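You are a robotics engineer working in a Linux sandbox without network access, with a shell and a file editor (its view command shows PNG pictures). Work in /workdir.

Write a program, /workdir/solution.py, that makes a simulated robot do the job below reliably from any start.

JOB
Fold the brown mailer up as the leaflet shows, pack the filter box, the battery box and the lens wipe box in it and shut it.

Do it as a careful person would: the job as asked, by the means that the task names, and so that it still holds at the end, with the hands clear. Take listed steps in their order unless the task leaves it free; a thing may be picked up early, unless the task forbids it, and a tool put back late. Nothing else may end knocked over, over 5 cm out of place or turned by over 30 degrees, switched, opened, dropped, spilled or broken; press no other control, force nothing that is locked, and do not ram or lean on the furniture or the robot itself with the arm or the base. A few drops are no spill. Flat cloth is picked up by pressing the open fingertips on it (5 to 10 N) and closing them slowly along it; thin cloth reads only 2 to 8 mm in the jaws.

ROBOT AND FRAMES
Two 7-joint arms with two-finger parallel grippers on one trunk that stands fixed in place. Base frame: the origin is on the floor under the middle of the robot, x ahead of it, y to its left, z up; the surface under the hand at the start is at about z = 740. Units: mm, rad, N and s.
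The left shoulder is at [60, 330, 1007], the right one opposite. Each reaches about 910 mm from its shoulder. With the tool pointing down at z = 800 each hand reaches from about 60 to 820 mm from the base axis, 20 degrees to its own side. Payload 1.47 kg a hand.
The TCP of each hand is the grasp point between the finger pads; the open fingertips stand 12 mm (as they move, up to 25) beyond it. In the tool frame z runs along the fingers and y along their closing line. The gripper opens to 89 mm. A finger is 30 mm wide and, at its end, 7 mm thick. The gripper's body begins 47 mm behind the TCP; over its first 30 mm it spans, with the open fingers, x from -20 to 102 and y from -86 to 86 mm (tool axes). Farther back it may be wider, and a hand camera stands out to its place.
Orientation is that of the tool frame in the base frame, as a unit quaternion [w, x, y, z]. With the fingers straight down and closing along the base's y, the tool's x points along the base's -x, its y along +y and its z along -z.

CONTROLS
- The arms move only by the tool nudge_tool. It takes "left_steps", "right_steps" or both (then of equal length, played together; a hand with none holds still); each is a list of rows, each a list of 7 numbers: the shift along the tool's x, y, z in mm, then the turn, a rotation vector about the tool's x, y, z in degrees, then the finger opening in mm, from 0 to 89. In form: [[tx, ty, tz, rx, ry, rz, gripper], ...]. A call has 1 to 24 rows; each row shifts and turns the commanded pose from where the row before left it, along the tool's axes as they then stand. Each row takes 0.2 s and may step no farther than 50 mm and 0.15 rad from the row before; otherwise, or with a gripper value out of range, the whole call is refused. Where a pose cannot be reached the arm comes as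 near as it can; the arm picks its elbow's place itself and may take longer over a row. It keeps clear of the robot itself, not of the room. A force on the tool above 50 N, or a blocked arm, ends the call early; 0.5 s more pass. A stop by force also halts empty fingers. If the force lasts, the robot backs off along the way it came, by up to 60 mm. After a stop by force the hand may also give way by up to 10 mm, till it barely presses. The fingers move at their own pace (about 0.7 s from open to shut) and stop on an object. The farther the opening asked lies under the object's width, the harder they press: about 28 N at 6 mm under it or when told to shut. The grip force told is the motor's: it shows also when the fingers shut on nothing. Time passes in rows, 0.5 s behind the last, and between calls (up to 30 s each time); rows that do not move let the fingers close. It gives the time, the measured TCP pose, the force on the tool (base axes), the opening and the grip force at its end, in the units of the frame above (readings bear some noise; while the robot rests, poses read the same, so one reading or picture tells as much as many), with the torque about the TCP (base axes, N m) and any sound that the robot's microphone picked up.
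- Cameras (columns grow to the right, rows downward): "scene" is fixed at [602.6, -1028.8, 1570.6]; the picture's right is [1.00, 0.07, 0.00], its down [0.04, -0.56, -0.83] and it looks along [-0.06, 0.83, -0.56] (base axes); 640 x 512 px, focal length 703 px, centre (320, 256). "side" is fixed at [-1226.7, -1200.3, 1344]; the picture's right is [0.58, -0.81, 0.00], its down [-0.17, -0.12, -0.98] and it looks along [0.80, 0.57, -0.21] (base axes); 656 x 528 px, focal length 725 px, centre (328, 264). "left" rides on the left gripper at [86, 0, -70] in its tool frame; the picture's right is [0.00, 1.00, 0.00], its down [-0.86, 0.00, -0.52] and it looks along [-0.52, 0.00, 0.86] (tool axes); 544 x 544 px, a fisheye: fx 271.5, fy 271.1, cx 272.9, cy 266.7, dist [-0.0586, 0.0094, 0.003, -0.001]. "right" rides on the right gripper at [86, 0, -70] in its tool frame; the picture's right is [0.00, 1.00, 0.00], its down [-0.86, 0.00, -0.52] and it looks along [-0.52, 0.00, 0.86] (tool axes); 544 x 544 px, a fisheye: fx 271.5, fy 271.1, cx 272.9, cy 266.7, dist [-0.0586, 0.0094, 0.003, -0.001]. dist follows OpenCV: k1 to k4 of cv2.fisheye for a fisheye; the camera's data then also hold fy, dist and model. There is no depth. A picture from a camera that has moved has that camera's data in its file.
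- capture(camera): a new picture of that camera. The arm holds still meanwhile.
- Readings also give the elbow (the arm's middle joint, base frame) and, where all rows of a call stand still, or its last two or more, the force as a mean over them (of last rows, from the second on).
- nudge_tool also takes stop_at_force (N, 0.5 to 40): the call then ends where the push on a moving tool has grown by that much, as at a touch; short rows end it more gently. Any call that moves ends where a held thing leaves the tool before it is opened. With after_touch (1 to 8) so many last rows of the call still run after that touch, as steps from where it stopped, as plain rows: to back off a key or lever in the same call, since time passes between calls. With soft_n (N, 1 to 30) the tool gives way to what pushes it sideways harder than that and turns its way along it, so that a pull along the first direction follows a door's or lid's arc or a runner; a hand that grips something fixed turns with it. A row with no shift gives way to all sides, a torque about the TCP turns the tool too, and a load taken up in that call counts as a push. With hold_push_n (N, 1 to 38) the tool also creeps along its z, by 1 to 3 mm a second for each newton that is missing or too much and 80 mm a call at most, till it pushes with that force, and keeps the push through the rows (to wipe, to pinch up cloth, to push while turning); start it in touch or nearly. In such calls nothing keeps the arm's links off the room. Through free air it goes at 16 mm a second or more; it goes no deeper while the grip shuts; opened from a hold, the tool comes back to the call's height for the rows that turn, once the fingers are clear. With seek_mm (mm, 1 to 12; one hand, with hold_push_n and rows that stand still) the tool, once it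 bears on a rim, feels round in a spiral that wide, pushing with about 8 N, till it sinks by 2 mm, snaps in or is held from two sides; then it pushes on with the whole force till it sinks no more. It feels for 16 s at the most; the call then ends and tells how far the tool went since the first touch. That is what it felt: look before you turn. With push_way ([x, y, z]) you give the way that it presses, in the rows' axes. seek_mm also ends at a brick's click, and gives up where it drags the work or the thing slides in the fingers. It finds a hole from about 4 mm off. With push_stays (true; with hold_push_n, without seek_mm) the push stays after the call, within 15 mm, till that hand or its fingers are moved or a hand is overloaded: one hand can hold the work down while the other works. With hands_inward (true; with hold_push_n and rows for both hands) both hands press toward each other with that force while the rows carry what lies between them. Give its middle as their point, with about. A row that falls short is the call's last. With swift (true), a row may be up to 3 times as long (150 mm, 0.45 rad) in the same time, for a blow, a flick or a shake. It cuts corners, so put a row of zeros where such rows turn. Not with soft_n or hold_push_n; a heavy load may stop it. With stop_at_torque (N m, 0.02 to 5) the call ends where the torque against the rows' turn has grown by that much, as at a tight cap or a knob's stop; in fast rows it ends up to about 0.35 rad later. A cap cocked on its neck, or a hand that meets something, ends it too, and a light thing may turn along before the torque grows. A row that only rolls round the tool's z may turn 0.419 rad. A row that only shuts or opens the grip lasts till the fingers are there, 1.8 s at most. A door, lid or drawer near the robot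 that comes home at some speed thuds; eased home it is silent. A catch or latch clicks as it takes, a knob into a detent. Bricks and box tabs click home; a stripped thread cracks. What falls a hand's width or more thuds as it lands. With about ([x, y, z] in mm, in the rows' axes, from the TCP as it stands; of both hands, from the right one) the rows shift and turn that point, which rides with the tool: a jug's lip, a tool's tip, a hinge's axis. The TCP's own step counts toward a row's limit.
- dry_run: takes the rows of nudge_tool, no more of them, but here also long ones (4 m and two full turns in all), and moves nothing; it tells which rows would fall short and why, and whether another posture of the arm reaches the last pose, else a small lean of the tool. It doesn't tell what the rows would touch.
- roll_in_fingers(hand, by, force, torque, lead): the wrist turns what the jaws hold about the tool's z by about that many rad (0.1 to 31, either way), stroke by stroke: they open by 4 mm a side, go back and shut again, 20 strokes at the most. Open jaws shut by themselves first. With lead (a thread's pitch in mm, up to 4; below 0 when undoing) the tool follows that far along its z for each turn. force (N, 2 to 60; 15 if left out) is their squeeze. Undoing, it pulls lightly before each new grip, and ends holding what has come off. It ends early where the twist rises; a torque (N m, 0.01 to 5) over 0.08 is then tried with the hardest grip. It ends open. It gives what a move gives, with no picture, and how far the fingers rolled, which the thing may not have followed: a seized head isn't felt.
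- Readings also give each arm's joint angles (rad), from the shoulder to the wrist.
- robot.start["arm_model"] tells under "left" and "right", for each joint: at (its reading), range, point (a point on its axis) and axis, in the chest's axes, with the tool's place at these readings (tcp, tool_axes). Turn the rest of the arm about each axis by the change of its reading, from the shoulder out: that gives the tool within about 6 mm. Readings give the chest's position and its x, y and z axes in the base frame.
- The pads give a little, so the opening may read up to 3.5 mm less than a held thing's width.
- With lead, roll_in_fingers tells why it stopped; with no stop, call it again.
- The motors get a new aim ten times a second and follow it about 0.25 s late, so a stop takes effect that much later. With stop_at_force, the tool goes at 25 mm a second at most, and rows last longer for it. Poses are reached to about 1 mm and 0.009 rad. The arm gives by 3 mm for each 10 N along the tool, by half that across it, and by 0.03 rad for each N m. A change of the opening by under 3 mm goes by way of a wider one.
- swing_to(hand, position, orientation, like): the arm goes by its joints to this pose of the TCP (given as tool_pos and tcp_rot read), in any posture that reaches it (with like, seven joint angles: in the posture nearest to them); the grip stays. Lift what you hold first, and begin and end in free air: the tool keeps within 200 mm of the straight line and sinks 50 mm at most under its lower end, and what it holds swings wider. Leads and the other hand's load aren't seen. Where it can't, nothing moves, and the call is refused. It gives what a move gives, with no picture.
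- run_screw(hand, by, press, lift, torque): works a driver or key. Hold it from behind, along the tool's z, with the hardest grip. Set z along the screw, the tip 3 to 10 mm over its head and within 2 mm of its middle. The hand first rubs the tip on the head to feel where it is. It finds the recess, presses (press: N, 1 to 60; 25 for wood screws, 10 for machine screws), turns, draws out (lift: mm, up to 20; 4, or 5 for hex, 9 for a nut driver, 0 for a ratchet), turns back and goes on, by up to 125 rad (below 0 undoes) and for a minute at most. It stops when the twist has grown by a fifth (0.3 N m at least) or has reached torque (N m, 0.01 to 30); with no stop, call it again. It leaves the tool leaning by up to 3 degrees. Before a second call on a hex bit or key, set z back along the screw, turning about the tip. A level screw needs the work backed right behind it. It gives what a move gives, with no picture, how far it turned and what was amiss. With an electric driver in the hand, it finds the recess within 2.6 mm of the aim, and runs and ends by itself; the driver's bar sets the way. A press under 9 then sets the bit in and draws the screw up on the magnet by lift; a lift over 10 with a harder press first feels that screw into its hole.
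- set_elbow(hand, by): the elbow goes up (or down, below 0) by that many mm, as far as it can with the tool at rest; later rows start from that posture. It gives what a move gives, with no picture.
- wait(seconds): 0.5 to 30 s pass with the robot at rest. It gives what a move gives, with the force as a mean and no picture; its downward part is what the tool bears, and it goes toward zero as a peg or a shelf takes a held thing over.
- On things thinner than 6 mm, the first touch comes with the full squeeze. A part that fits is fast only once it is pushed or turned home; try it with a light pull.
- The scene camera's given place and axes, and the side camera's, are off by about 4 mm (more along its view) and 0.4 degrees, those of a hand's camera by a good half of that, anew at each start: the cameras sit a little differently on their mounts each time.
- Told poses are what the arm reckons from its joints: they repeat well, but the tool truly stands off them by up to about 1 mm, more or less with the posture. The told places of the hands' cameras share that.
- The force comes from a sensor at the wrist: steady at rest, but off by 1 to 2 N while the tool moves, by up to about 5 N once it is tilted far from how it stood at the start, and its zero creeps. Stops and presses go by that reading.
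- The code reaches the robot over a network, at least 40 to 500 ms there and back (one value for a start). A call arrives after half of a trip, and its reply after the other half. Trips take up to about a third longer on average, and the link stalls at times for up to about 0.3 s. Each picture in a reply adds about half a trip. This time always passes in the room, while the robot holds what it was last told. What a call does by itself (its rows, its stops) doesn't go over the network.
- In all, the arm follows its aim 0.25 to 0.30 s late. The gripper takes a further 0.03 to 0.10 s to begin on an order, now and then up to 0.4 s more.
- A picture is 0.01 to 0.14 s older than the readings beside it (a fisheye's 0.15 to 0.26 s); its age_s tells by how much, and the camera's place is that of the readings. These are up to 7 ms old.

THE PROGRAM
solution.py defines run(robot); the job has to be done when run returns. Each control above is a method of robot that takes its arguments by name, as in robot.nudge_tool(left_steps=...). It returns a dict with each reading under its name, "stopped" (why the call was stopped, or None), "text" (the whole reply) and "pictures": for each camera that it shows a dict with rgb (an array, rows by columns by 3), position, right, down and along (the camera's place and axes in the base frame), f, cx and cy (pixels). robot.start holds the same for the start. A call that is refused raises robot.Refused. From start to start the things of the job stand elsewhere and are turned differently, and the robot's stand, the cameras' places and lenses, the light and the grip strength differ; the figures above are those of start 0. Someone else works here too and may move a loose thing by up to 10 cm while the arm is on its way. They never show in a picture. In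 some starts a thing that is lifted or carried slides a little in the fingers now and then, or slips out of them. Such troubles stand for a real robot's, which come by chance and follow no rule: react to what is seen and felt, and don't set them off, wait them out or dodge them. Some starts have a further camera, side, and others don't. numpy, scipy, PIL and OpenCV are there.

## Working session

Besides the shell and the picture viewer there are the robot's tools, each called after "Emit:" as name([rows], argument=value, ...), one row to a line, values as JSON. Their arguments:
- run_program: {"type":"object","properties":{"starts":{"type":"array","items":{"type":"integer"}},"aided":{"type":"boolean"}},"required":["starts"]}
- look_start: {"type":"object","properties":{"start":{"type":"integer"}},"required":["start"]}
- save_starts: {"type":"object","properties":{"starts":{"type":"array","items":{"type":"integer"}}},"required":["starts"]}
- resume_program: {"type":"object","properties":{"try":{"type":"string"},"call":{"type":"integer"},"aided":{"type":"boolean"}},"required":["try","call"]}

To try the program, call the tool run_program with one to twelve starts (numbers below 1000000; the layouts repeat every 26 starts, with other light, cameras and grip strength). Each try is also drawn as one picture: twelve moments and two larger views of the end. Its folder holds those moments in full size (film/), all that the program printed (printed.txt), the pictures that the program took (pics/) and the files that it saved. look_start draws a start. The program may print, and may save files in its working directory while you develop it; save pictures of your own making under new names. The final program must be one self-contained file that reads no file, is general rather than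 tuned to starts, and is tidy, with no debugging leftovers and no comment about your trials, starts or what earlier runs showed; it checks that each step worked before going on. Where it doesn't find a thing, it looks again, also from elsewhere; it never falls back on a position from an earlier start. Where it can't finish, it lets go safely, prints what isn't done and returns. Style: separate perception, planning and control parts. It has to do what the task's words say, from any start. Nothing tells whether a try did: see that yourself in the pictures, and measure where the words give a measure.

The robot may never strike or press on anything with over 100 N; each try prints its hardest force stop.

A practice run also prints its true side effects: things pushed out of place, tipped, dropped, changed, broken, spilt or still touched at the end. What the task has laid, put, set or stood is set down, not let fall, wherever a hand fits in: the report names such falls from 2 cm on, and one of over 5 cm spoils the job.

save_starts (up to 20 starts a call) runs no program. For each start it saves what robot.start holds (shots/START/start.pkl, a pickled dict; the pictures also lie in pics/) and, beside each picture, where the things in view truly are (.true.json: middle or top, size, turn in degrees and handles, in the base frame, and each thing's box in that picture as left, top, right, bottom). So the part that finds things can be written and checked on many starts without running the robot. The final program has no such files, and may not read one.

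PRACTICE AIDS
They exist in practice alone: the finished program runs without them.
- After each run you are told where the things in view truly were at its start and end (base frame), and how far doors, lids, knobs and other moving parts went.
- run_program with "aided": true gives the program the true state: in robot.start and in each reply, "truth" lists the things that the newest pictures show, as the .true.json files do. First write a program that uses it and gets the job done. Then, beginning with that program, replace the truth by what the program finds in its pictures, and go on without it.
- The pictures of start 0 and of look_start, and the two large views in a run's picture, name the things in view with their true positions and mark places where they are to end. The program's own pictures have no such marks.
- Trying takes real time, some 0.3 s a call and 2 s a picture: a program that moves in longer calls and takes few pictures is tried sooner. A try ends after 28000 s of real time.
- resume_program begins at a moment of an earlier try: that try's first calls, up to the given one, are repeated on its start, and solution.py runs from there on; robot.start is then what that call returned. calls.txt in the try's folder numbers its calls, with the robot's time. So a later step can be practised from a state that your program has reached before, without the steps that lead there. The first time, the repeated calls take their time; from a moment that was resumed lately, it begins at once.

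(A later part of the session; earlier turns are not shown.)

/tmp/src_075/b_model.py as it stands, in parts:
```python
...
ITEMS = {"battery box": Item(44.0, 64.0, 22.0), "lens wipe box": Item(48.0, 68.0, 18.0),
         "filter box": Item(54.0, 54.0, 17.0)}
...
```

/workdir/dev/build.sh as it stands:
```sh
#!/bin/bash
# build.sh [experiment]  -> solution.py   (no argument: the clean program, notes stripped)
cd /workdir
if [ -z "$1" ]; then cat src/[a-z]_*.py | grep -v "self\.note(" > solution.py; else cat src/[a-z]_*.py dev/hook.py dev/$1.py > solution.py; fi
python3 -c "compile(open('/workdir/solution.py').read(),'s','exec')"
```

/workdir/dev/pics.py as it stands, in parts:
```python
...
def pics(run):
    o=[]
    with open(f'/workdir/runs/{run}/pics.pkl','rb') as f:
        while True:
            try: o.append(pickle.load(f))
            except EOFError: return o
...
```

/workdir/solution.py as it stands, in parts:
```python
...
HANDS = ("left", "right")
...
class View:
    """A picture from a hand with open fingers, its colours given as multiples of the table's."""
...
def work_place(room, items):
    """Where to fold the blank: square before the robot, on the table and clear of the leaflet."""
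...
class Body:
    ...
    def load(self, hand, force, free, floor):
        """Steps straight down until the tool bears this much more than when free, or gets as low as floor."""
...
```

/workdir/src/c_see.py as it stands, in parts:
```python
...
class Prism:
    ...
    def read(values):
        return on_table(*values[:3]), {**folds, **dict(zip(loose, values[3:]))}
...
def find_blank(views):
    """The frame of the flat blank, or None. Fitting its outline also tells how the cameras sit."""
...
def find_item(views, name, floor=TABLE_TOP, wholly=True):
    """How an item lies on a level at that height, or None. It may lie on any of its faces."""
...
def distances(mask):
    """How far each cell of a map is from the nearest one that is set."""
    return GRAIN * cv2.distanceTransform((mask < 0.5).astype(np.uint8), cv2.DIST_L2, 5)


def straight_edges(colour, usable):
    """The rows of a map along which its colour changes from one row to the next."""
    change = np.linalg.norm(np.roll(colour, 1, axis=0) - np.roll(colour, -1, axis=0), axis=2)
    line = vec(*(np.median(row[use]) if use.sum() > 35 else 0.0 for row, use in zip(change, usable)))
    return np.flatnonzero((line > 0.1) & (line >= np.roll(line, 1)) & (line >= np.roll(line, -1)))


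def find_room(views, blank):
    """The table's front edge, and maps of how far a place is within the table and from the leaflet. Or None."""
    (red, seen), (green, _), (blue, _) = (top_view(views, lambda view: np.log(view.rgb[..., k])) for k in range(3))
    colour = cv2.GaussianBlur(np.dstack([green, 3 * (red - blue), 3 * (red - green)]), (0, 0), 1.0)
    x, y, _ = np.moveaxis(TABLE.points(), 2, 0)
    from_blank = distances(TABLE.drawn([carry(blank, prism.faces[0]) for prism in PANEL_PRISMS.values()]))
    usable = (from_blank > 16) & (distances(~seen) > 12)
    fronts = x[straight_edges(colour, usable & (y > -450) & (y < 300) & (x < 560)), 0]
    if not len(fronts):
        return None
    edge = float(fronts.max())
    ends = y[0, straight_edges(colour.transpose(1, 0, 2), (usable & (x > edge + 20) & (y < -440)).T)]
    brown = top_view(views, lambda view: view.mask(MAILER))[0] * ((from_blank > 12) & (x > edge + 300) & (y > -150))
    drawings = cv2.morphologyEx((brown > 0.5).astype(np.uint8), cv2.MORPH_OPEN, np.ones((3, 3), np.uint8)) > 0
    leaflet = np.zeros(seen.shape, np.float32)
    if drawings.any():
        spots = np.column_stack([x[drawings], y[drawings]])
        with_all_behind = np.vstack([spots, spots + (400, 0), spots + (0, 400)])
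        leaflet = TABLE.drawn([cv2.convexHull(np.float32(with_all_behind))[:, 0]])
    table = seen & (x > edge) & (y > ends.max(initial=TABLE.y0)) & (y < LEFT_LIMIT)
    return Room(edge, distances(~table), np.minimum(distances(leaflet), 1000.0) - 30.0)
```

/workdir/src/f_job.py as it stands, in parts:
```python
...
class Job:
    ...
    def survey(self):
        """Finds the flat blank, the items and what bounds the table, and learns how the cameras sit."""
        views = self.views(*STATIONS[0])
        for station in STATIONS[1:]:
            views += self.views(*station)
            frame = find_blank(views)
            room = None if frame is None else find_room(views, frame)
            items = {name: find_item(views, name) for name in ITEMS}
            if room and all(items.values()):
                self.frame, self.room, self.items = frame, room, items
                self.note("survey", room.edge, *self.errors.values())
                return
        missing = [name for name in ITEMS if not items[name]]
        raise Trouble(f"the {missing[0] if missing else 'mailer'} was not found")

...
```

```bash
cd /workdir; cat /tmp/p.py; python3 - <<'EOF'
exec(open('/tmp/p.py').read())
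import re
def rep(f,a,b):
    s=open(f).read(); assert s.count(a)==1,(f,a,s.count(a)); open(f,'w').write(s.replace(a,b))
rep('src/c_see.py','def find_room(views, blank):','def find_room(views, blank, items):')
rep('src/c_see.py','''    usable = (from_blank > 16) & (distances(~seen) > 12)
    fronts = x[straight_edges(colour, usable & (y > -450) & (y < 300) & (x < 560)), 0]
''','''    from_items = np.min([np.hypot(x - item.frame[0, 3], y - item.frame[1, 3]) for item in items], axis=0)
    usable = (from_blank > 16) & (from_items > 70) & (distances(~seen) > 12)
    before_all = x < min(blank[0, 3], *(item.frame[0, 3] for item in items))
    fronts = x[straight_edges(colour, usable & before_all & (y > -450) & (y < 300)), 0]
''')
rep('src/f_job.py','''            frame = find_blank(views)
            room = None if frame is None else find_room(views, frame)
            items = {name: find_item(views, name) for name in ITEMS}
            if room and all(items.values()):
''','''            frame = find_blank(views)
            items = {name: find_item(views, name) for name in ITEMS}
            room = frame is not None and all(items.values()) and find_room(views, frame, items.values())
            if room:
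''')
EOF
for s in 112 113 114 115 116 120 121; do echo "== $s"; grep -E "TRUE|grip |PLACED|EMULATED|TROUBLE|inside|set down" runs/077_start$s/log.txt | cut -c1-170 | awk '$1+0>650 || $1+0==0' | head -50; done | head -230
```

```text
def patch(path, pairs):
    s=open(path).read()
    for a,b in pairs:
        assert s.count(a)==1,(path,a,s.count(a))
        s=s.replace(a,b)
    open(path,'w').write(s)
def between(path,a,b,new):
    s=open(path).read(); assert s.count(a)==1 and s.count(b)==1,(a,b,s.count(a),s.count(b))
    i,j=s.index(a),s.index(b); assert i<j
    open(path,'w').write(s[:i]+new+s[j:])
== 112
      grip fil 2 cost 0.2 (0, 10, False)
      grip fil 2 cost 0.2 (0, 10, False)
      grip bat 2 cost 0.2 (0, 10, False)
      grip bat 2 cost 0.2 (0, 10, False)
      grip len 1 cost 4.7 (0, 13, False)
      grip len 2 cost 1.7 (0, -10, False)
      grip len 2 cost 1.7 (0, -10, False)
860.2 #327 set down [ 0.6 -0.6 -0.2] 47.3 | len=486,-256,749_y50
      grip len 1 cost 1.0 (0, 13, False)
   EMULATED SLIP lens wipe box 176
   !! TROUBLE emulated slip
895.1 #344 inside lens wipe box 173.5 -25.4 73.6 18.0 |
      TRUE len 174,-26,9 y-37 t0
      grip len 1 cost 0.6 (0, 13, False)
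      grip len 1 cost 0.6 (0, 13, False)
971.6 #371 set down [-1.4  1.4 -0.4] 47.3 | len=515,33,752_y92
999.6 #384 inside lens wipe box 52.4 19.1 84.4 18.0 |
      TRUE len 53,16,12 y1 t0
1038.7 #397 inside lens wipe box 52.2 19.5 80.7 18.0 |
      TRUE len 54,16,12 y1 t0
      grip bat 1 cost 0.7 (0, 13, False)
      grip bat 1 cost 0.7 (0, 13, False)
   EMULATED SLIP battery box 159
   !! TROUBLE emulated slip
1082.7 #413 inside lens wipe box 52.4 19.1 75.7 18.0 |
1082.7 #413 inside battery box 153.7 -25.1 73.2 22.0 |
      TRUE bat 154,-25,11 y-35 t0
      grip bat 1 cost 0.6 (0, 13, False)
      grip bat 1 cost 0.6 (0, 13, False)
1164.0 #441 set down [-0.9 -0.1 -0.1] 44.1 | bat=518,72,754_y-89
1191.7 #454 inside lens wipe box 52.3 18.9 82.0 18.0 |
1191.7 #454 inside battery box -59.6 21.4 100.0 22.0 |
      TRUE bat -58,20,14 y0 t0
1230.2 #467 inside lens wipe box 52.4 19.2 83.8 18.0 |
1230.2 #467 inside battery box -59.3 21.7 100.0 22.0 |
      TRUE bat -58,20,14 y0 t0
      grip fil 1 cost 0.7 (-22, 0, False)
      grip fil 1 cost 0.7 (-22, 0, False)
   EMULATED SLIP filter box 112
   !! TROUBLE emulated slip
1276.2 #483 inside lens wipe box 52.4 19.1 83.1 18.0 |
1276.2 #483 inside battery box -59.3 21.5 100.0 22.0 |
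1276.2 #483 inside filter box -136.0 -24.8 56.0 17.0 |
      TRUE fil -136,-25,8 y-77 t0
      grip fil 1 cost 0.2 (-22, 0, False)
      grip fil 1 cost 0.2 (-22, 0, False)
1352.9 #510 set down [-0.6 -1.2 -0.4] 53.9 | fil=490,-90,752_y2
1370.6 #518 inside lens wipe box 51.5 19.2 68.2 18.0 |
1370.6 #518 inside battery box -59.9 21.8 92.6 22.0 |
1370.6 #518 inside filter box -4.8 -10.9 66.1 17.0 |
== 113
      grip len 2 cost 0.1 (0, 10, False)
      grip len 2 cost 0.1 (0, 10, False)
      grip bat 2 cost 0.3 (0, 10, False)
      grip bat 2 cost 0.3 (0, 10, False)
   !! TROUBLE the battery box is not where it was
      grip bat 2 cost 0.1 (0, 10, False)
779.9 #317 set down [-0.1  0.1  0.5] 44.1 | bat=588,-388,751_y-39
   PLACED touching battery box [ 586.8 -389.7]
      grip len 1 cost 10.9 (0, 13, False)
      grip len 2 cost 10.6 (0, 10, False)
      grip len 8 cost 0.1 (0, 10, True)
813.0 #335 set down [-0.3  2.   0.1] 67.3 | len=517,-469,749_y51
      grip len 2 cost 0.1 (0, 10, False)
836.3 #347 set down [-0.4 -0.2  0. ] 47.5 | len=480,-259,749_y50
      grip len 1 cost 1.0 (0, 13, False)
   EMULATED SLIP lens wipe box 153
   !! TROUBLE emulated slip
874.3 #365 inside lens wipe box 161.9 -25.8 73.7 18.0 |
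      TRUE len 163,-25,9 y-33 t0
      grip len 1 cost 0.6 (0, 13, False)
      grip len 1 cost 0.6 (0, 13, False)
949.4 #393 set down [-0.6  0.4  0.1] 47.5 | len=517,31,752_y89 ~=501,45,741_y-90
976.3 #406 inside lens wipe box 53.2 18.8 64.9 18.0 |
      TRUE len 52,16,12 y0 t0
1013.3 #419 inside lens wipe box 53.4 18.6 82.9 18.0 |
      TRUE len 53,16,12 y1 t0
      grip bat 1 cost 0.6 (0, 13, False)
      grip bat 1 cost 0.6 (0, 13, False)
   EMULATED SLIP battery box 136
   !! TROUBLE emulated slip
1058.2 #436 inside battery box 123.7 -40.4 61.8 22.0 |
1058.2 #436 inside lens wipe box 53.3 19.2 65.3 18.0 |
      TRUE bat 124,-40,11 y1 t0
      grip bat 1 cost 0.6 (0, 13, False)
      grip bat 1 cost 0.6 (0, 13, False)
1132.7 #464 set down [-1.4  1.  -1. ] 44.1 | bat=518,72,755_y89_t1 len=518,-8,752_y90 ~=502,46,741_y-91
1159.0 #477 inside battery box -58.6 17.9 99.3 22.0 |
1159.0 #477 inside lens wipe box 53.8 18.6 79.5 18.0 |
      TRUE bat -59,15,14 y0 t0
1195.9 #490 inside battery box -59.2 18.1 99.3 22.0 |
1195.9 #490 inside lens wipe box 53.3 18.7 77.6 18.0 |
      TRUE bat -59,16,14 y0 t0
      grip fil 1 cost 0.3 (-22, 0, False)
      grip fil 1 cost 0.3 (-22, 0, False)
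   EMULATED SLIP filter box 140
   !! TROUBLE emulated slip
1237.3 #505 inside battery box -59.0 18.4 99.3 22.0 |
1237.3 #505 inside lens wipe box 53.8 19.0 77.7 18.0 |
1237.3 #505 inside filter box -150.2 -31.3 65.0 17.0 |
      TRUE fil -152,-32,8 y50 t0
== 114
      grip bat 2 cost 0.2 (0, 10, False)
      grip bat 2 cost 0.2 (0, 10, False)
   !! TROUBLE swing_to was refused: it found no way there; nothing moved
      grip len 1 cost 2.3 (0, 13, False)
      grip len 1 cost 2.3 (0, 13, False)
   EMULATED SLIP lens wipe box 164
   !! TROUBLE emulated slip
780.8 #317 inside lens wipe box 169.1 -27.9 75.3 18.0 |
      TRUE len 169,-28,9 y-35 t0
      grip len 1 cost 0.7 (0, 13, False)
      grip len 1 cost 0.7 (0, 13, False)
   !! TROUBLE a move was stopped: stopped in row 19 (right hand): the held thing left the tool; the commanded pose is now the measured one
859.0 #349 inside lens wipe box 258.9 -26.1 84.1 18.0 |
      TRUE len 260,-25,9 y35 t0
      grip len 1 cost 1.6 (0, 13, False)
      grip len 1 cost 1.6 (0, 13, False)
895.4 #364 set down [-1.5  0.4  0.6] 47.6 | len=509,25,752_y-89
922.8 #377 inside lens wipe box 53.5 16.6 83.8 18.0 |
      TRUE len 53,14,12 y1 t0
959.0 #390 inside lens wipe box 53.4 16.7 71.2 18.0 |
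      TRUE len 53,15,12 y1 t0
      grip bat 1 cost 1.0 (0, 13, False)
      grip bat 1 cost 1.0 (0, 13, False)
   EMULATED SLIP battery box 116
   !! TROUBLE emulated slip
997.7 #405 inside lens wipe box 53.9 16.7 70.5 18.0 |
997.7 #405 inside battery box 125.6 -37.7 63.8 22.0 |
      TRUE bat 124,-38,11 y1 t0
      grip bat 1 cost 0.7 (0, 13, False)
      grip bat 1 cost 0.7 (0, 13, False)
   !! TROUBLE a move was stopped: stopped in row 9 (right hand): the held thing left the tool; the commanded pose is now the measured one
1073.2 #437 inside lens wipe box 54.2 17.2 84.2 18.0 |
1073.2 #437 inside battery box 226.0 -46.2 93.9 22.0 |
      TRUE bat 227,-46,11 y7 t0
      grip bat 1 cost 0.7 (0, 13, False)
      grip bat 1 cost 0.7 (0, 13, False)
   !! TROUBLE a move was stopped: stopped in row 20 (right hand): the held thing left the tool; the commanded pose is now the measured one
1118.2 #456 inside lens wipe box 53.9 17.3 80.3 18.0 |
1118.2 #456 inside battery box 257.0 -32.4 89.0 22.0 |
      TRUE bat 257,-32,11 y-82 t0
      grip bat 1 cost 0.5 (0, 13, False)
      grip bat 1 cost 0.5 (0, 13, False)
1151.2 #471 set down [ 1.1 -0.5 -0. ] 44.0 | bat=514,64,754_y90
1176.8 #484 inside lens wipe box 53.9 17.1 82.9 18.0 |
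1176.8 #484 inside battery box -58.3 21.6 99.3 22.0 |
      TRUE bat -58,19,14 y0 t0
1212.8 #497 inside lens wipe box 53.9 16.8 76.2 18.0 |
1212.8 #497 inside battery box -58.3 21.1 97.8 22.0 |
      TRUE bat -58,18,14 y0 t0
      grip fil 1 cost 0.4 (-22, 0, False)
== 115
      grip fil 2 cost 0.8 (0, -10, False)
      grip fil 2 cost 0.8 (0, -10, False)
      grip bat 8 cost 1.5 (-8, -50, True)
829.0 #311 set down [-0.8 -0.7  0.9] 64.0 | bat=863,-380,751_y40
   PLACED far battery box [ 865.7 -378.6]
      grip len 1 cost 1.7 (0, 13, False)
      grip len 1 cost 1.7 (0, 13, False)
   EMULATED SLIP lens wipe box 146
   !! TROUBLE emulated slip
876.8 #333 inside lens wipe box 159.4 -27.4 70.9 18.0 |
      TRUE len 161,-27,9 y-36 t0
      grip len 1 cost 0.2 (0, 13, False)
      grip len 1 cost 0.2 (0, 13, False)
952.3 #360 set down [0.3 0.3 0.4] 47.5 | len=567,26,752_y-86
982.3 #373 inside lens wipe box 49.6 21.0 80.5 18.0 |
      TRUE len 51,19,12 y2 t0
1021.5 #386 inside lens wipe box 49.7 21.2 83.3 18.0 |
      TRUE len 50,19,12 y2 t0
1060.0 #399 inside lens wipe box 54.0 21.5 84.4 18.0 |
      TRUE len 55,20,12 y2 t0
      grip bat 1 cost 39.8 (0, 13, False)
      grip bat 2 cost 51.7 (0, -10, False)
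      grip bat 8 cost 1.7 (-8, -50, True)
1097.5 #409 set down [-0.2 -0.7 -0.5] 64.0 | bat=646,-441,751_y40
      grip bat 2 cost 0.5 (0, -10, False)
1122.6 #421 set down [-0.6 -1.2  0.8] 43.9 | bat=549,-263,751_y50
      grip bat 1 cost 0.3 (0, 13, False)
   EMULATED SLIP battery box 131
   !! TROUBLE emulated slip
1161.2 #438 inside lens wipe box 54.3 21.4 85.5 18.0 |
1161.2 #438 inside battery box 136.6 -22.1 54.5 22.0 |
      TRUE bat 137,-23,11 y-22 t0
      grip bat 1 cost 0.4 (0, 13, False)
      grip bat 1 cost 0.4 (0, 13, False)
1236.3 #465 set down [ 1.4 -0.  -0. ] 43.9 | bat=567,69,754_y94 len=572,-12,752_y-84
1264.8 #478 inside lens wipe box 54.3 21.3 83.9 18.0 |
1264.8 #478 inside battery box -59.0 23.0 99.2 22.0 |
      TRUE bat -58,20,14 y-0 t0
1303.3 #491 inside lens wipe box 54.4 21.4 85.6 18.0 |
1303.3 #491 inside battery box -59.1 23.2 97.7 22.0 |
      TRUE bat -58,21,14 y-1 t0
      grip fil 1 cost 0.2 (-22, 0, False)
      grip fil 1 cost 0.2 (-22, 0, False)
   EMULATED SLIP filter box 82
   !! TROUBLE emulated slip
1347.6 #506 inside lens wipe box 54.4 21.2 84.9 18.0 |
1347.6 #506 inside filter box -62.5 -20.3 blob  |
1347.6 #506 inside battery box -59.3 22.6 62.3 22.0 |
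      TRUE fil -55,-25,49 y88 t94
   !! TROUBLE a move was stopped: stopped in row 3 (right hand): the held thing left the tool; the commanded pose is now the measured one
== 116
      grip bat 2 cost 0.1 (0, 10, False)
      grip bat 2 cost 0.1 (0, 10, False)
      grip len 2 cost 0.1 (0, 10, False)
      grip len 2 cost 0.1 (0, 10, False)
      grip len 8 cost 2.5 (-8, -50, False)
857.7 #319 set down [-0.4 -0.4 -1. ] 47.5 | len=869,-300,749_y50
   PLACED far lens wipe box [ 868.9 -300.6]
      grip len 1 cost 47.0 (0, 13, False)
      grip len 2 cost 58.4 (0, 10, False)
      grip len 8 cost 1.7 (-8, -50, False)
907.0 #337 set down [ 0.1 -0.7  1.7] 47.5 | len=652,-427,749_y50
      grip len 2 cost 0.8 (0, 10, False)
936.4 #349 set down [-1.2 -0.9 -0.1] 47.2 | len=479,-256,749_y50
      grip len 1 cost 1.1 (0, 13, False)
   EMULATED SLIP lens wipe box 171
   !! TROUBLE emulated slip
970.8 #366 inside lens wipe box 177.7 -23.7 72.6 18.0 |
      TRUE len 179,-23,9 y-37 t0
      grip len 1 cost 1.0 (0, 13, False)
      grip len 1 cost 1.0 (0, 13, False)
1007.6 #380 set down [ 1.4  0.  -0.2] 47.5 | len=507,-37,752_y93
1035.6 #393 inside lens wipe box 51.5 20.6 72.3 18.0 |
      TRUE len 52,18,12 y0 t0
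1073.6 #406 inside lens wipe box 53.6 20.2 67.8 18.0 |
      TRUE len 53,18,12 y-0 t0
```

```bash
cd /workdir; dev/build.sh; python3 /tmp/lint.py; wc -l solution.py; cp solution.py /tmp/sol_078.py; rm -rf /tmp/src_078; cp -r src /tmp/src_078; cat > /tmp/t.py <<'EOF'
import pickle
exec(open('/workdir/solution.py').read())
def first(run,n=4):
    with open(run+'/pics.pkl','rb') as f: return [pickle.load(f) for _ in range(n)]
for r in ('077_start117','077_start116','077_start115'):
    P=first('/workdir/runs/'+r)
    errs={h:np.zeros(6) for h in HANDS}
    views=[View(p['pic'],errs[p['hand']]) for p in P]
    frame=find_blank(views); items={n:find_item(views,n) for n in ITEMS}
    room=find_room(views,frame,items.values()); print(r,room.edge,work_place(room,items))
EOF
python3 /tmp/t.py
```

```text
unused def run
no doc: ['pose', 'run', 'misses', 'cost', 'place_clear_of', 'push', 'fold_ear']
1988 solution.py
Traceback (most recent call last):
  File "/tmp/t.py", line 10, in <module>
    room=find_room(views,frame,items.values()); print(r,room.edge,work_place(room,items))
  File "<string>", line 567, in find_room
AttributeError: 'NoneType' object has no attribute 'frame'
```

```bash
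cd /workdir; cat > /tmp/t.py <<'EOF'
import pickle
exec(open('/workdir/solution.py').read())
def first(run,n=4):
    with open(run+'/pics.pkl','rb') as f: return [pickle.load(f) for _ in range(n)]
for r in ('077_start117','077_start116','077_start115'):
    P=first('/workdir/runs/'+r)
    errs={h:np.zeros(6) for h in HANDS}
    views=[View(p['pic'],errs[p['hand']]) for p in P]
    frame=find_blank(views); items={n:find_item(views,n) for n in ITEMS}
    print([p['hand'] for p in P],errs,{n:(None if i is None else (i.frame[:2,3].round(),round(i.share,2))) for n,i in items.items()})
    if all(items.values()):
        room=find_room(views,frame,items.values()); print(r,room.edge,work_place(room,items))
EOF
python3 /tmp/t.py; cat dev/hook.py | head -60; head -20 runs/077_start117/calls.txt | cut -c1-150
```

```text
['left', 'right', 'left', 'right'] {'left': array([-1.61484222, -2.7623858 ,  2.77983872,  0.11617429, -0.26521195,
        0.06547293]), 'right': array([-2.48532202,  0.67611254,  0.97038315, -0.03567229, -0.08442646,
        0.03037141])} {'battery box': (array([ 512., -386.]), 0.79), 'lens wipe box': None, 'filter box': (array([485., 256.]), 0.86)}
['left', 'right', 'left', 'right'] {'left': array([ 2.87770926, -2.60201343,  1.51640655,  0.09652958,  0.02270437,
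        0.07309086]), 'right': array([-1.65526585,  0.0305341 ,  1.29786317,  0.00243174, -0.12537519,
        0.09067972])} {'battery box': (array([ 395., -245.]), 0.81), 'lens wipe box': (array([ 574., -307.]), 0.8), 'filter box': (array([328., 299.]), 0.91)}
077_start116 248.0 [495. -20. -90.]
['left', 'right', 'left', 'right'] {'left': array([ 0.76424397,  2.65785097, -0.67783681,  0.0870383 , -0.24553718,
        0.27338721]), 'right': array([-1.77230436e+00, -8.66206924e-01,  3.24224404e+00, -3.43641261e-02,
        2.39453991e-03,  2.63300106e-01])} {'battery box': (array([ 634., -430.]), 0.72), 'lens wipe box': (array([ 775., -416.]), 0.84), 'filter box': (array([635., 155.]), 0.86)}
077_start115 448.0 [556. -30. -90.]



import pickle as _pickle, sys as _sys
np.set_printoptions(suppress=True, precision=1, linewidth=200)
AB={'left':'L','right':'R','front':'f','back':'b','inner':'in','outer':'out','wall':'','lid':'lid','tuck':'tuck','flap':'','ear':'e','wing':'w','top':'top'}
_LOG=open('log.txt','w',buffering=1); _PICS=[]; _seen={}; _JOB=[]; _calls=[0]
def _p(*a): print(*a,file=_LOG)
def angles(truth):
    o={}
    for t in truth or []:
        if 'now' in t: o[''.join(AB[x] for x in t['name'].replace('lid wing','wing').split()[2:])]='%.0f'%(t['now']+0.001)
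        if t['name']=='brown mailer': o['~']='%d,%d,%d_y%.0f'%(*t['centre'],t['yaw'])+('_t%.0f'%t['tilt'] if t['tilt'] else '')
        if t['name'] in ITEMS: o[t['name'][:3]]='%d,%d,%d_y%.0f'%(*t['centre'],t['yaw'])+('_t%.0f'%t['tilt'] if t['tilt'] else '')
    return o
def _note(self,tag,*v):
    job=_JOB[0]; out=[]; r=job.body.reading
    for k,a in sorted(angles(job.body.robot.truth).items()):
        if _seen.get(k,'0')!=a and a!='-0': out.append(k+'='+a)
        _seen[k]=a
    _p('%5.1f #%d'%(r['time'],_calls[0]),tag,*[np.round(x,1) if not isinstance(x,str) else x for x in v],'|',*out)
    if tag in('look','survey'): _p('      seen',place_of(job.frame),*['%s=%.0f'%(''.join(AB[x] for x in k.split()),a) for k,a in job.folds.items()])
Job.note=Body.note=_note
def shot(job,*cams):
    for c in cams or ('scene',): job.body.robot.capture(camera=c); job.note('pic',c)
def true_folds(truth):
    return {t['name'][13:].replace(' wall top',' top').replace(' wall','').replace('lid wing','wing').replace(' flap',''):t['now'] for t in truth if 'now' in t}
_STD=('stops so far','time','chest','truth','left_tool_pos','right_tool_pos','left_tcp_rot','right_tcp_rot','left_force','right_force','left_mean','right_mean','left_torque','right_torque','left_width','right_width','left_finger','right_finger','left_joint','right_joint','left_elbow','right_elbow','left_still','right_still','left joints allow','right joints allow','head pan')
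class _Spy:
    def __init__(s,r): s._r=r; s.start=r.start; s.Refused=r.Refused; s.truth=r.start.get('truth')
    def __getattr__(s,n):
        f=getattr(s._r,n)
        def g(*a,**k):
            _calls[0]+=1
            r=f(*a,**k); s.truth=r.get('truth')
            if n!='capture':
                if r['left_elbow'][1]>362: _p('   ## elbow',_calls[0],n,r['left_elbow'][1],r['left_tool_pos'])
                if 'left the tool' in str(r['stopped']) and _JOB[0].frame is not None and max(k.get('right_steps',[[0]])[0][-1],k.get('left_steps',[[0]])[0][-1]) in (38,42,48):
                    for h in HANDS:
                        if h+'_steps' in k: _p('   SLIP #%d'%_calls[0],h,'rows',len(k[h+'_steps']),'at',carry(inverse(_JOB[0].frame),r[h+'_tool_pos']),r[h+'_width'],r.get('heard'))
                for l in r['text'].split('\n'):
                    if l.strip() and not l.startswith(_STD) and 'stop_at_force' not in k: _p('   >>',l[:150])
            else:
                job=_JOB[0]
                with open('pics.pkl','ab') as o: _pickle.dump(dict(call=_calls[0],hand=k['camera'],pic=r['pictures'][k['camera']],truth=r.get('truth'),frame=job.frame,folds=dict(job.folds),err={h:e.copy() for h,e in job.errors.items()}),o)
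            return r
        return g
_init=Job.__init__
def _inited(self,robot): _JOB[:]=[self]; _init(self,_Spy(robot))
Job.__init__=_inited
_tinit=Trouble.__init__
def _trouble(self,*a): _p('   !! TROUBLE',*a); _tinit(self,*a)
Trouble.__init__=_trouble
_bg=Job.best_grip
def _best(self,name,grips,route):
    r=_bg(self,name,grips,route); _p('      grip',name[:3],len(grips),'cost %.1f'%r[0],tuple(r[2])); return r
Job.best_grip=_best
def rel(job,name):
    for t in job.body.robot.truth or []:
        if t['name']==name:
1 2.5 s swing_to
2 5.0 s swing_to
3 5.2 s capture
4 5.6 s capture
5 10.8 s swing_to
6 15.9 s swing_to
7 16.1 s capture
8 16.4 s capture
9 24.3 s swing_to
10 29.6 s swing_to
11 29.8 s capture
12 30.1 s capture
13 39.1 s swing_to
14 41.1 s nudge_tool
15 41.3 s capture
16 43.0 s nudge_tool
17 46.2 s nudge_tool
18 47.5 s nudge_tool
19 50.3 s nudge_tool
20 51.6 s nudge_tool
```

```bash
cd /workdir; sed -i "s/P=first('\/workdir\/runs\/'+r)/P=first('\/workdir\/runs\/'+r,6 if '117' in r else 4)/; s/^    print(\[p.*//" /tmp/t.py; python3 /tmp/t.py; cmp solution.py /tmp/sol_078.py
```

```text
077_start117 348.0 [ 485. -100.  -90.]
077_start116 248.0 [495. -20. -90.]
077_start115 448.0 [556. -30. -90.]
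```

Emit:
run_program(starts=[122,123,124,125,126,127,128,129,130,131,132,143])

```text
start 122: the program ran to its end; ended at 1143 s after 450 calls; force stops 0; side effects: none; picture: runs/078_start122/film.png
truly, at the start (base frame, mm): brown mailer middle [549.0, 68.0, 741.0], turned -100.0 degrees; filter box middle [512.0, 386.0, 748.0], turned -87.0 degrees; brown mailer inside top [553.0, 67.0, 743.0], turned -100.0 degrees; battery box middle [501.0, -334.0, 751.0], turned -26.0 degrees; lens wipe box middle [750.0, -156.0, 749.0], turned 161.0 degrees; brown mailer left front ear middle [480.0, 204.0, 741.0], turned to -0.0 degrees (shut 90.0, open 0.0); brown mailer left outer wall middle [571.0, 196.0, 741.0], turned to 0.0 degrees (shut 90.0, open 0.0); brown mailer left wall top middle [577.0, 230.0, 741.0], turned to 0.0 degrees (shut 90.0, open 0.0); brown mailer left inner wall middle [583.0, 264.0, 741.0], turned to 0.0 degrees (shut 90.0, open 0.0); brown mailer front wall middle [458.0, 84.0, 741.0], turned to 0.0 degrees (shut 90.0, open 0.0); brown mailer left back ear middle [660.0, 173.0, 741.0], turned to 0.0 degrees (shut 90.0, open 0.0); brown mailer right inner wall middle [516.0, -128.0, 741.0], turned to 0.0 degrees (shut 90.0, open 0.0); brown mailer back wall middle [641.0, 52.0, 741.0], turned to -0.0 degrees (shut 90.0, open 0.0); brown mailer right wall top middle [522.0, -95.0, 741.0], turned to 0.0 degrees (shut 90.0, open 0.0); brown mailer right front ear middle [438.0, -37.0, 741.0], turned to -0.0 degrees (shut 90.0, open 0.0); brown mailer right outer wall middle [528.0, -60.0, 741.0], turned to 0.0 degrees (shut 90.0, open 0.0)
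truly, at the end (base frame, mm): brown mailer middle [513.0, -29.0, 741.0], turned -83.0 degrees; filter box middle [501.0, -27.0, 751.0], turned -173.0 degrees; brown mailer inside top [517.0, -28.0, 743.0], turned -83.0 degrees; lens wipe box middle [538.0, -80.0, 752.0], turned -82.0 degrees; brown mailer left wall top middle [501.0, 66.0, 805.0], turned to 88.2 degrees (shut 90.0, open 0.0); brown mailer right wall top middle [524.0, -123.0, 805.0], turned to 88.0 degrees (shut 90.0, open 0.0); brown mailer left front ear middle [467.0, 61.0, 772.0], turned to 89.5 degrees (shut 90.0, open 0.0); brown mailer left lid wing middle [502.0, 58.0, 781.0], turned to 87.9 degrees (shut 90.0, open 0.0); brown mailer right front ear middle [490.0, -127.0, 772.0], turned to 89.5 degrees (shut 90.0, open 0.0); brown mailer lid middle [513.0, -29.0, 804.0], turned to 89.3 degrees (shut 90.0, open 0.0); brown mailer left outer wall middle [501.0, 69.0, 773.0], turned to 89.6 degrees (shut 90.0, open 0.0); brown mailer left inner wall middle [502.0, 62.0, 774.0], turned to 92.2 degrees (shut 90.0, open 0.0); brown mailer right lid wing middle [523.0, -116.0, 781.0], turned to 88.0 degrees (shut 90.0, open 0.0); brown mailer right inner wall middle [524.0, -120.0, 774.0], turned to 92.3 degrees (shut 90.0, open 0.0); brown mailer tuck flap middle [454.0, -36.0, 776.0], turned to 90.2 degrees (shut 90.0, open 0.0); brown mailer right outer wall middle [525.0, -127.0, 773.0], turned to 89.6 degrees (shut 90.0, open 0.0)
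truly, parts that move: brown mailer left front ear turns from 90 (shut) to 0 (open) degrees: -0 at the start, -1.7 to 145.8 on the way, 89.5 at the end; brown mailer left outer wall turns from 90 (shut) to 0 (open) degrees: 0 at the start, -0.1 to 90.5 on the way, 89.6 at the end; brown mailer left wall top turns from 90 (shut) to 0 (open) degrees: 0 at the start, -2.8 to 90.2 on the way, 88.2 at the end; brown mailer left inner wall turns from 90 (shut) to 0 (open) degrees: 0 at the start, 0 to 140.2 on the way, 92.2 at the end; brown mailer front wall turns from 90 (shut) to 0 (open) degrees: 0 at the start, -0.1 to 135.6 on the way, 88.7 at the end; brown mailer left back ear turns from 90 (shut) to 0 (open) degrees: 0 at the start, -1.2 to 143.8 on the way, 89.6 at the end; brown mailer right inner wall turns from 90 (shut) to 0 (open) degrees: 0 at the start, 0 to 140 on the way, 92.3 at the end; brown mailer back wall turns from 90 (shut) to 0 (open) degrees: -0 at the start, -0.1 to 136.7 on the way, 90.8 at the end
The mailer is folded, packed and shut.

start 123: the program ran to its end; ended at 1189 s after 466 calls; force stops 0; side effects: none; picture: runs/078_start123/film.png
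truly, at the start (base frame, mm): brown mailer middle [456.0, 15.0, 741.0], turned -124.0 degrees; filter box middle [387.0, 400.0, 748.0], turned 101.0 degrees; brown mailer inside top [459.0, 13.0, 743.0], turned -124.0 degrees; battery box middle [572.0, -343.0, 751.0], turned -65.0 degrees; lens wipe box middle [349.0, -296.0, 749.0], turned 134.0 degrees; brown mailer right back ear middle [464.0, -138.0, 741.0], turned to 0.0 degrees (shut 90.0, open 0.0); brown mailer right inner wall middle [345.0, -150.0, 741.0], turned to 0.0 degrees (shut 90.0, open 0.0); brown mailer right wall top middle [364.0, -121.0, 741.0], turned to 0.0 degrees (shut 90.0, open 0.0); brown mailer right outer wall middle [383.0, -93.0, 741.0], turned to 0.0 degrees (shut 90.0, open 0.0); brown mailer right lid wing middle [548.0, -180.0, 741.0], turned to 0.0 degrees (shut 90.0, open 0.0); brown mailer left front ear middle [449.0, 168.0, 741.0], turned to -0.0 degrees (shut 90.0, open 0.0); brown mailer left outer wall middle [529.0, 123.0, 741.0], turned to 0.0 degrees (shut 90.0, open 0.0); brown mailer front wall middle [379.0, 67.0, 741.0], turned to 0.0 degrees (shut 90.0, open 0.0); brown mailer left wall top middle [548.0, 152.0, 741.0], turned to 0.0 degrees (shut 90.0, open 0.0); brown mailer right front ear middle [312.0, -35.0, 741.0], turned to -0.0 degrees (shut 90.0, open 0.0); brown mailer back wall middle [533.0, -37.0, 741.0], turned to -0.0 degrees (shut 90.0, open 0.0)
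truly, at the end (base frame, mm): brown mailer middle [492.0, -92.0, 741.0], turned -86.0 degrees; filter box middle [472.0, -89.0, 751.0], turned 3.0 degrees; brown mailer inside top [496.0, -92.0, 743.0], turned -86.0 degrees; battery box middle [500.0, -32.0, 754.0], turned -86.0 degrees; lens wipe box middle [508.0, -143.0, 752.0], turned 95.0 degrees; brown mailer left wall top middle [486.0, 3.0, 805.0], turned to 87.5 degrees (shut 90.0, open 0.0); brown mailer right wall top middle [499.0, -187.0, 805.0], turned to 81.2 degrees (shut 90.0, open 0.0); brown mailer left front ear middle [451.0, 0.0, 772.0], turned to 89.5 degrees (shut 90.0, open 0.0); brown mailer right front ear middle [464.0, -189.0, 772.0], turned to 89.5 degrees (shut 90.0, open 0.0); brown mailer left lid wing middle [487.0, -5.0, 780.0], turned to 88.0 degrees (shut 90.0, open 0.0); brown mailer right lid wing middle [498.0, -180.0, 780.0], turned to 88.9 degrees (shut 90.0, open 0.0); brown mailer lid middle [493.0, -92.0, 804.0], turned to 90.2 degrees (shut 90.0, open 0.0); brown mailer left outer wall middle [486.0, 6.0, 773.0], turned to 89.6 degrees (shut 90.0, open 0.0); brown mailer left inner wall middle [486.0, -1.0, 774.0], turned to 92.8 degrees (shut 90.0, open 0.0); brown mailer right inner wall middle [498.0, -184.0, 775.0], turned to 98.2 degrees (shut 90.0, open 0.0); brown mailer right outer wall middle [499.0, -191.0, 773.0], turned to 89.6 degrees (shut 90.0, open 0.0)
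truly, parts that move: brown mailer right back ear turns from 90 (shut) to 0 (open) degrees: 0 at the start, -0.5 to 144.7 on the way, 89.6 at the end; brown mailer right inner wall turns from 90 (shut) to 0 (open) degrees: 0 at the start, 0 to 140.5 on the way, 98.2 at the end; brown mailer right wall top turns from 90 (shut) to 0 (open) degrees: 0 at the start, -2.9 to 84.4 on the way, 81.2 at the end; brown mailer right outer wall turns from 90 (shut) to 0 (open) degrees: 0 at the start, -0.1 to 90.5 on the way, 89.6 at the end; brown mailer right lid wing turns from 90 (shut) to 0 (open) degrees: 0 at the start, 0 to 89 on the way, 88.9 at the end; brown mailer left front ear turns from 90 (shut) to 0 (open) degrees: -0 at the start, -1.8 to 147 on the way, 89.5 at the end; brown mailer left outer wall turns from 90 (shut) to 0 (open) degrees: 0 at the start, -0.1 to 90.5 on the way, 89.6 at the end; brown mailer front wall turns from 90 (shut) to 0 (open) degrees: 0 at the start, 0 to 135.8 on the way, 88.6 at the end
Trying again: the lens wipe box has moved.
The mailer is folded, packed and shut.

start 124: the program ran to its end; ended at 1226 s after 488 calls; force stops 0; side effects: none; picture: runs/078_start124/film.png
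truly, at the start (base frame, mm): brown mailer middle [582.0, 33.0, 741.0], turned 40.0 degrees; filter box middle [534.0, 376.0, 748.0], turned -154.0 degrees; brown mailer inside top [579.0, 36.0, 743.0], turned 40.0 degrees; battery box middle [524.0, -203.0, 751.0], turned 120.0 degrees; lens wipe box middle [677.0, -242.0, 749.0], turned 81.0 degrees; brown mailer left inner wall middle [429.0, -94.0, 741.0], turned to 0.0 degrees (shut 90.0, open 0.0); brown mailer left wall top middle [455.0, -72.0, 741.0], turned to 0.0 degrees (shut 90.0, open 0.0); brown mailer left outer wall middle [482.0, -50.0, 741.0], turned to 0.0 degrees (shut 90.0, open 0.0); brown mailer left front ear middle [546.0, -116.0, 741.0], turned to -0.0 degrees (shut 90.0, open 0.0); brown mailer lid middle [464.0, 175.0, 741.0], turned to -0.0 degrees (shut 90.0, open 0.0); brown mailer tuck flap middle [408.0, 243.0, 741.0], turned to -0.0 degrees (shut 90.0, open 0.0); brown mailer left lid wing middle [379.0, 106.0, 741.0], turned to 0.0 degrees (shut 90.0, open 0.0); brown mailer back wall middle [523.0, 105.0, 741.0], turned to -0.0 degrees (shut 90.0, open 0.0); brown mailer left back ear middle [429.0, 26.0, 741.0], turned to 0.0 degrees (shut 90.0, open 0.0); brown mailer right lid wing middle [549.0, 246.0, 741.0], turned to 0.0 degrees (shut 90.0, open 0.0); brown mailer right back ear middle [618.0, 182.0, 741.0], turned to 0.0 degrees (shut 90.0, open 0.0)
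truly, at the end (base frame, mm): brown mailer middle [503.0, -28.0, 741.0], turned -87.0 degrees; filter box middle [488.0, -25.0, 751.0], turned -89.0 degrees; brown mailer inside top [507.0, -28.0, 743.0], turned -87.0 degrees; battery box middle [518.0, 31.0, 754.0], turned -87.0 degrees; lens wipe box middle [522.0, -81.0, 752.0], turned 95.0 degrees; brown mailer left wall top middle [498.0, 67.0, 805.0], turned to 89.5 degrees (shut 90.0, open 0.0); brown mailer right wall top middle [508.0, -123.0, 805.0], turned to 88.7 degrees (shut 90.0, open 0.0); brown mailer left front ear middle [464.0, 65.0, 772.0], turned to 89.6 degrees (shut 90.0, open 0.0); brown mailer left lid wing middle [498.0, 60.0, 781.0], turned to 87.9 degrees (shut 90.0, open 0.0); brown mailer right front ear middle [474.0, -125.0, 772.0], turned to 89.6 degrees (shut 90.0, open 0.0); brown mailer right lid wing middle [507.0, -116.0, 781.0], turned to 87.9 degrees (shut 90.0, open 0.0); brown mailer lid middle [504.0, -28.0, 805.0], turned to 89.7 degrees (shut 90.0, open 0.0); brown mailer left outer wall middle [497.0, 70.0, 773.0], turned to 89.6 degrees (shut 90.0, open 0.0); brown mailer left inner wall middle [498.0, 64.0, 774.0], turned to 90.9 degrees (shut 90.0, open 0.0); brown mailer right outer wall middle [508.0, -127.0, 773.0], turned to 89.6 degrees (shut 90.0, open 0.0); brown mailer right inner wall middle [507.0, -120.0, 774.0], turned to 91.7 degrees (shut 90.0, open 0.0)
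truly, parts that move: brown mailer left inner wall turns from 90 (shut) to 0 (open) degrees: 0 at the start, 0 to 140.6 on the way, 90.9 at the end; brown mailer left wall top turns from 90 (shut) to 0 (open) degrees: 0 at the start, -2.5 to 91.5 on the way, 89.5 at the end; brown mailer left outer wall turns from 90 (shut) to 0 (open) degrees: 0 at the start, -0.2 to 90.5 on the way, 89.6 at the end; brown mailer left front ear turns from 90 (shut) to 0 (open) degrees: -0 at the start, -1.9 to 149 on the way, 89.6 at the end; brown mailer lid turns from 90 (shut) to 0 (open) degrees: -0 at the start, -0.2 to 92.3 on the way, 89.7 at the end; brown mailer tuck flap turns from 90 (shut) to 0 (open) degrees: -0 at the start, -0.4 to 108.8 on the way, 90 at the end; brown mailer left lid wing turns from 90 (shut) to 0 (open) degrees: 0 at the start, 0 to 89.3 on the way, 87.9 at the end; brown mailer back wall turns from 90 (shut) to 0 (open) degrees: -0 at the start, -0.1 to 135.9 on the way, 90.2 at the end
The mailer is folded, packed and shut.

start 125: the program ran to its end; ended at 1177 s after 476 calls; force stops 0; side effects: none; picture: runs/078_start125/film.png
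truly, at the start (base frame, mm): brown mailer middle [411.0, 175.0, 741.0], turned -131.0 degrees; filter box middle [457.0, 471.0, 748.0], turned -65.0 degrees; brown mailer inside top [414.0, 172.0, 743.0], turned -131.0 degrees; battery box middle [601.0, -195.0, 751.0], turned -2.0 degrees; lens wipe box middle [341.0, -225.0, 749.0], turned -32.0 degrees; brown mailer left front ear middle [421.0, 328.0, 741.0], turned to -0.0 degrees (shut 90.0, open 0.0); brown mailer left inner wall middle [540.0, 326.0, 741.0], turned to 0.0 degrees (shut 90.0, open 0.0); brown mailer left wall top middle [518.0, 300.0, 741.0], turned to 0.0 degrees (shut 90.0, open 0.0); brown mailer left outer wall middle [496.0, 274.0, 741.0], turned to 0.0 degrees (shut 90.0, open 0.0); brown mailer right lid wing middle [480.0, -29.0, 741.0], turned to 0.0 degrees (shut 90.0, open 0.0); brown mailer front wall middle [341.0, 235.0, 741.0], turned to 0.0 degrees (shut 90.0, open 0.0); brown mailer right back ear middle [401.0, 22.0, 741.0], turned to 0.0 degrees (shut 90.0, open 0.0); brown mailer left back ear middle [560.0, 208.0, 741.0], turned to 0.0 degrees (shut 90.0, open 0.0); brown mailer tuck flap middle [618.0, -2.0, 741.0], turned to -0.0 degrees (shut 90.0, open 0.0); brown mailer lid middle [551.0, 55.0, 741.0], turned to -0.0 degrees (shut 90.0, open 0.0); leaflet middle [774.0, 477.0, 873.0], turned -75.0 degrees
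truly, at the end (base frame, mm): brown mailer middle [493.0, -35.0, 741.0], turned -87.0 degrees; filter box middle [477.0, -30.0, 751.0], turned -177.0 degrees; brown mailer inside top [497.0, -34.0, 743.0], turned -87.0 degrees; battery box middle [508.0, 25.0, 754.0], turned 93.0 degrees; lens wipe box middle [513.0, -89.0, 752.0], turned 98.0 degrees; brown mailer left wall top middle [489.0, 61.0, 805.0], turned to 87.7 degrees (shut 90.0, open 0.0); brown mailer right wall top middle [498.0, -130.0, 805.0], turned to 84.9 degrees (shut 90.0, open 0.0); brown mailer left front ear middle [454.0, 59.0, 772.0], turned to 89.5 degrees (shut 90.0, open 0.0); brown mailer right front ear middle [463.0, -131.0, 772.0], turned to 89.5 degrees (shut 90.0, open 0.0); brown mailer left lid wing middle [489.0, 53.0, 780.0], turned to 87.9 degrees (shut 90.0, open 0.0); brown mailer right lid wing middle [498.0, -122.0, 780.0], turned to 88.6 degrees (shut 90.0, open 0.0); brown mailer lid middle [494.0, -34.0, 804.0], turned to 89.9 degrees (shut 90.0, open 0.0); brown mailer left outer wall middle [489.0, 64.0, 773.0], turned to 89.6 degrees (shut 90.0, open 0.0); brown mailer left inner wall middle [489.0, 57.0, 774.0], turned to 92.6 degrees (shut 90.0, open 0.0); brown mailer right inner wall middle [498.0, -126.0, 774.0], turned to 94.8 degrees (shut 90.0, open 0.0); brown mailer right outer wall middle [498.0, -133.0, 773.0], turned to 89.6 degrees (shut 90.0, open 0.0)
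truly, parts that move: brown mailer left front ear turns from 90 (shut) to 0 (open) degrees: -0 at the start, -1.7 to 146.4 on the way, 89.5 at the end; brown mailer left inner wall turns from 90 (shut) to 0 (open) degrees: 0 at the start, 0 to 139.9 on the way, 92.6 at the end; brown mailer left wall top turns from 90 (shut) to 0 (open) degrees: 0 at the start, -1.5 to 89.3 on the way, 87.7 at the end; brown mailer left outer wall turns from 90 (shut) to 0 (open) degrees: 0 at the start, 0 to 90.5 on the way, 89.6 at the end; brown mailer right lid wing turns from 90 (shut) to 0 (open) degrees: 0 at the start, -0.1 to 88.8 on the way, 88.6 at the end; brown mailer front wall turns from 90 (shut) to 0 (open) degrees: 0 at the start, 0 to 135.7 on the way, 88.9 at the end; brown mailer right back ear turns from 90 (shut) to 0 (open) degrees: 0 at the start, -0.7 to 144.5 on the way, 89.6 at the end; brown mailer left back ear turns from 90 (shut) to 0 (open) degrees: 0 at the start, -1.2 to 145.2 on the way, 89.6 at the end
Trying again: a move was stopped: stopped in row 9 (right hand): the held thing left the tool; the commanded pose is now the measured one.
Trying again: a move was stopped: stopped in row 9 (right hand): the held thing left the tool; the commanded pose is now the measured one.
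The mailer is folded, packed and shut.

start 126: the program ran to its end; ended at 1192 s after 503 calls; force stops 1, the hardest at 58 N; side effects: none; picture: runs/078_start126/film.png
truly, at the start (base frame, mm): brown mailer middle [568.0, -14.0, 741.0], turned -82.0 degrees; filter box middle [486.0, 288.0, 748.0], turned 83.0 degrees; brown mailer inside top [572.0, -14.0, 743.0], turned -82.0 degrees; battery box middle [477.0, -259.0, 751.0], turned -82.0 degrees; lens wipe box middle [731.0, -308.0, 749.0], turned 173.0 degrees; brown mailer left front ear middle [459.0, 93.0, 741.0], turned to -0.0 degrees (shut 90.0, open 0.0); brown mailer left outer wall middle [549.0, 114.0, 741.0], turned to 0.0 degrees (shut 90.0, open 0.0); brown mailer left wall top middle [544.0, 149.0, 741.0], turned to 0.0 degrees (shut 90.0, open 0.0); brown mailer left inner wall middle [539.0, 183.0, 741.0], turned to 0.0 degrees (shut 90.0, open 0.0); brown mailer front wall middle [476.0, -28.0, 741.0], turned to 0.0 degrees (shut 90.0, open 0.0); brown mailer left back ear middle [641.0, 120.0, 741.0], turned to 0.0 degrees (shut 90.0, open 0.0); brown mailer right front ear middle [495.0, -149.0, 741.0], turned to -0.0 degrees (shut 90.0, open 0.0); brown mailer back wall middle [660.0, -1.0, 741.0], turned to -0.0 degrees (shut 90.0, open 0.0); brown mailer right inner wall middle [597.0, -211.0, 741.0], turned to 0.0 degrees (shut 90.0, open 0.0); brown mailer right wall top middle [592.0, -177.0, 741.0], turned to 0.0 degrees (shut 90.0, open 0.0); brown mailer right outer wall middle [587.0, -143.0, 741.0], turned to 0.0 degrees (shut 90.0, open 0.0)
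truly, at the end (base frame, mm): brown mailer middle [509.0, -25.0, 741.0], turned -88.0 degrees; filter box middle [485.0, 356.0, 748.0], turned 129.0 degrees; brown mailer inside top [513.0, -25.0, 743.0], turned -88.0 degrees; battery box middle [484.0, -434.0, 751.0], turned -130.0 degrees; lens wipe box middle [731.0, -308.0, 749.0], turned 173.0 degrees; brown mailer tuck flap middle [573.0, -22.0, 952.0], turned to -0.0 degrees (shut 90.0, open 0.0); brown mailer left lid wing middle [567.0, 88.0, 865.0], turned to 0.1 degrees (shut 90.0, open 0.0); brown mailer right lid wing middle [576.0, -133.0, 865.0], turned to 0.1 degrees (shut 90.0, open 0.0); brown mailer right wall top middle [512.0, -120.0, 805.0], turned to 87.8 degrees (shut 90.0, open 0.0); brown mailer lid middle [571.0, -23.0, 864.0], turned to -0.4 degrees (shut 90.0, open 0.0); brown mailer left front ear middle [465.0, 85.0, 771.0], turned to 53.0 degrees (shut 90.0, open 0.0); brown mailer right front ear middle [479.0, -121.0, 771.0], turned to 89.6 degrees (shut 90.0, open 0.0); brown mailer right outer wall middle [512.0, -123.0, 773.0], turned to 89.6 degrees (shut 90.0, open 0.0); brown mailer right inner wall middle [512.0, -116.0, 774.0], turned to 91.5 degrees (shut 90.0, open 0.0); brown mailer front wall middle [448.0, -27.0, 773.0], turned to 91.1 degrees (shut 90.0, open 0.0); brown mailer left back ear middle [541.0, 82.0, 772.0], turned to 66.5 degrees (shut 90.0, open 0.0)
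truly, parts that move: brown mailer left front ear turns from 90 (shut) to 0 (open) degrees: -0 at the start, -2.1 to 141.9 on the way, 53 at the end; brown mailer left outer wall turns from 90 (shut) to 0 (open) degrees: 0 at the start, 0 to 81.7 on the way, 2.4 at the end; brown mailer left wall top turns from 90 (shut) to 0 (open) degrees: 0 at the start, -2.5 to 12.7 on the way, 0.7 at the end; brown mailer left inner wall turns from 90 (shut) to 0 (open) degrees: 0 at the start, 0 to 54.7 on the way, 25.4 at the end; brown mailer front wall turns from 90 (shut) to 0 (open) degrees: 0 at the start, 0 to 136 on the way, 91.1 at the end; brown mailer left back ear turns from 90 (shut) to 0 (open) degrees: 0 at the start, -1.2 to 145.4 on the way, 66.5 at the end; brown mailer right front ear turns from 90 (shut) to 0 (open) degrees: -0 at the start, -0.5 to 145.5 on the way, 89.6 at the end; brown mailer back wall turns from 90 (shut) to 0 (open) degrees: -0 at the start, -0.1 to 136.3 on the way, 89.6 at the end
Stopped because the left side wall could not be folded. Not done: rolling the side walls over, packing, shutting the lid.

start 127: the program ran to its end; ended at 1145 s after 461 calls; force stops 0; side effects: none; picture: runs/078_start127/film.png
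truly, at the start (base frame, mm): brown mailer middle [501.0, 43.0, 741.0], turned -127.0 degrees; filter box middle [488.0, 381.0, 748.0], turned -36.0 degrees; brown mailer inside top [504.0, 41.0, 743.0], turned -127.0 degrees; battery box middle [493.0, -202.0, 751.0], turned -70.0 degrees; lens wipe box middle [404.0, -224.0, 749.0], turned 161.0 degrees; brown mailer left inner wall middle [622.0, 201.0, 741.0], turned to 0.0 degrees (shut 90.0, open 0.0); brown mailer left wall top middle [601.0, 174.0, 741.0], turned to 0.0 degrees (shut 90.0, open 0.0); brown mailer left outer wall middle [580.0, 146.0, 741.0], turned to 0.0 degrees (shut 90.0, open 0.0); brown mailer left front ear middle [503.0, 196.0, 741.0], turned to -0.0 degrees (shut 90.0, open 0.0); brown mailer right lid wing middle [581.0, -157.0, 741.0], turned to 0.0 degrees (shut 90.0, open 0.0); brown mailer left back ear middle [648.0, 85.0, 741.0], turned to 0.0 degrees (shut 90.0, open 0.0); brown mailer tuck flap middle [717.0, -122.0, 741.0], turned to -0.0 degrees (shut 90.0, open 0.0); brown mailer right back ear middle [499.0, -110.0, 741.0], turned to 0.0 degrees (shut 90.0, open 0.0); brown mailer lid middle [647.0, -69.0, 741.0], turned to -0.0 degrees (shut 90.0, open 0.0); brown mailer front wall middle [428.0, 100.0, 741.0], turned to 0.0 degrees (shut 90.0, open 0.0); brown mailer back wall middle [575.0, -13.0, 741.0], turned to -0.0 degrees (shut 90.0, open 0.0)
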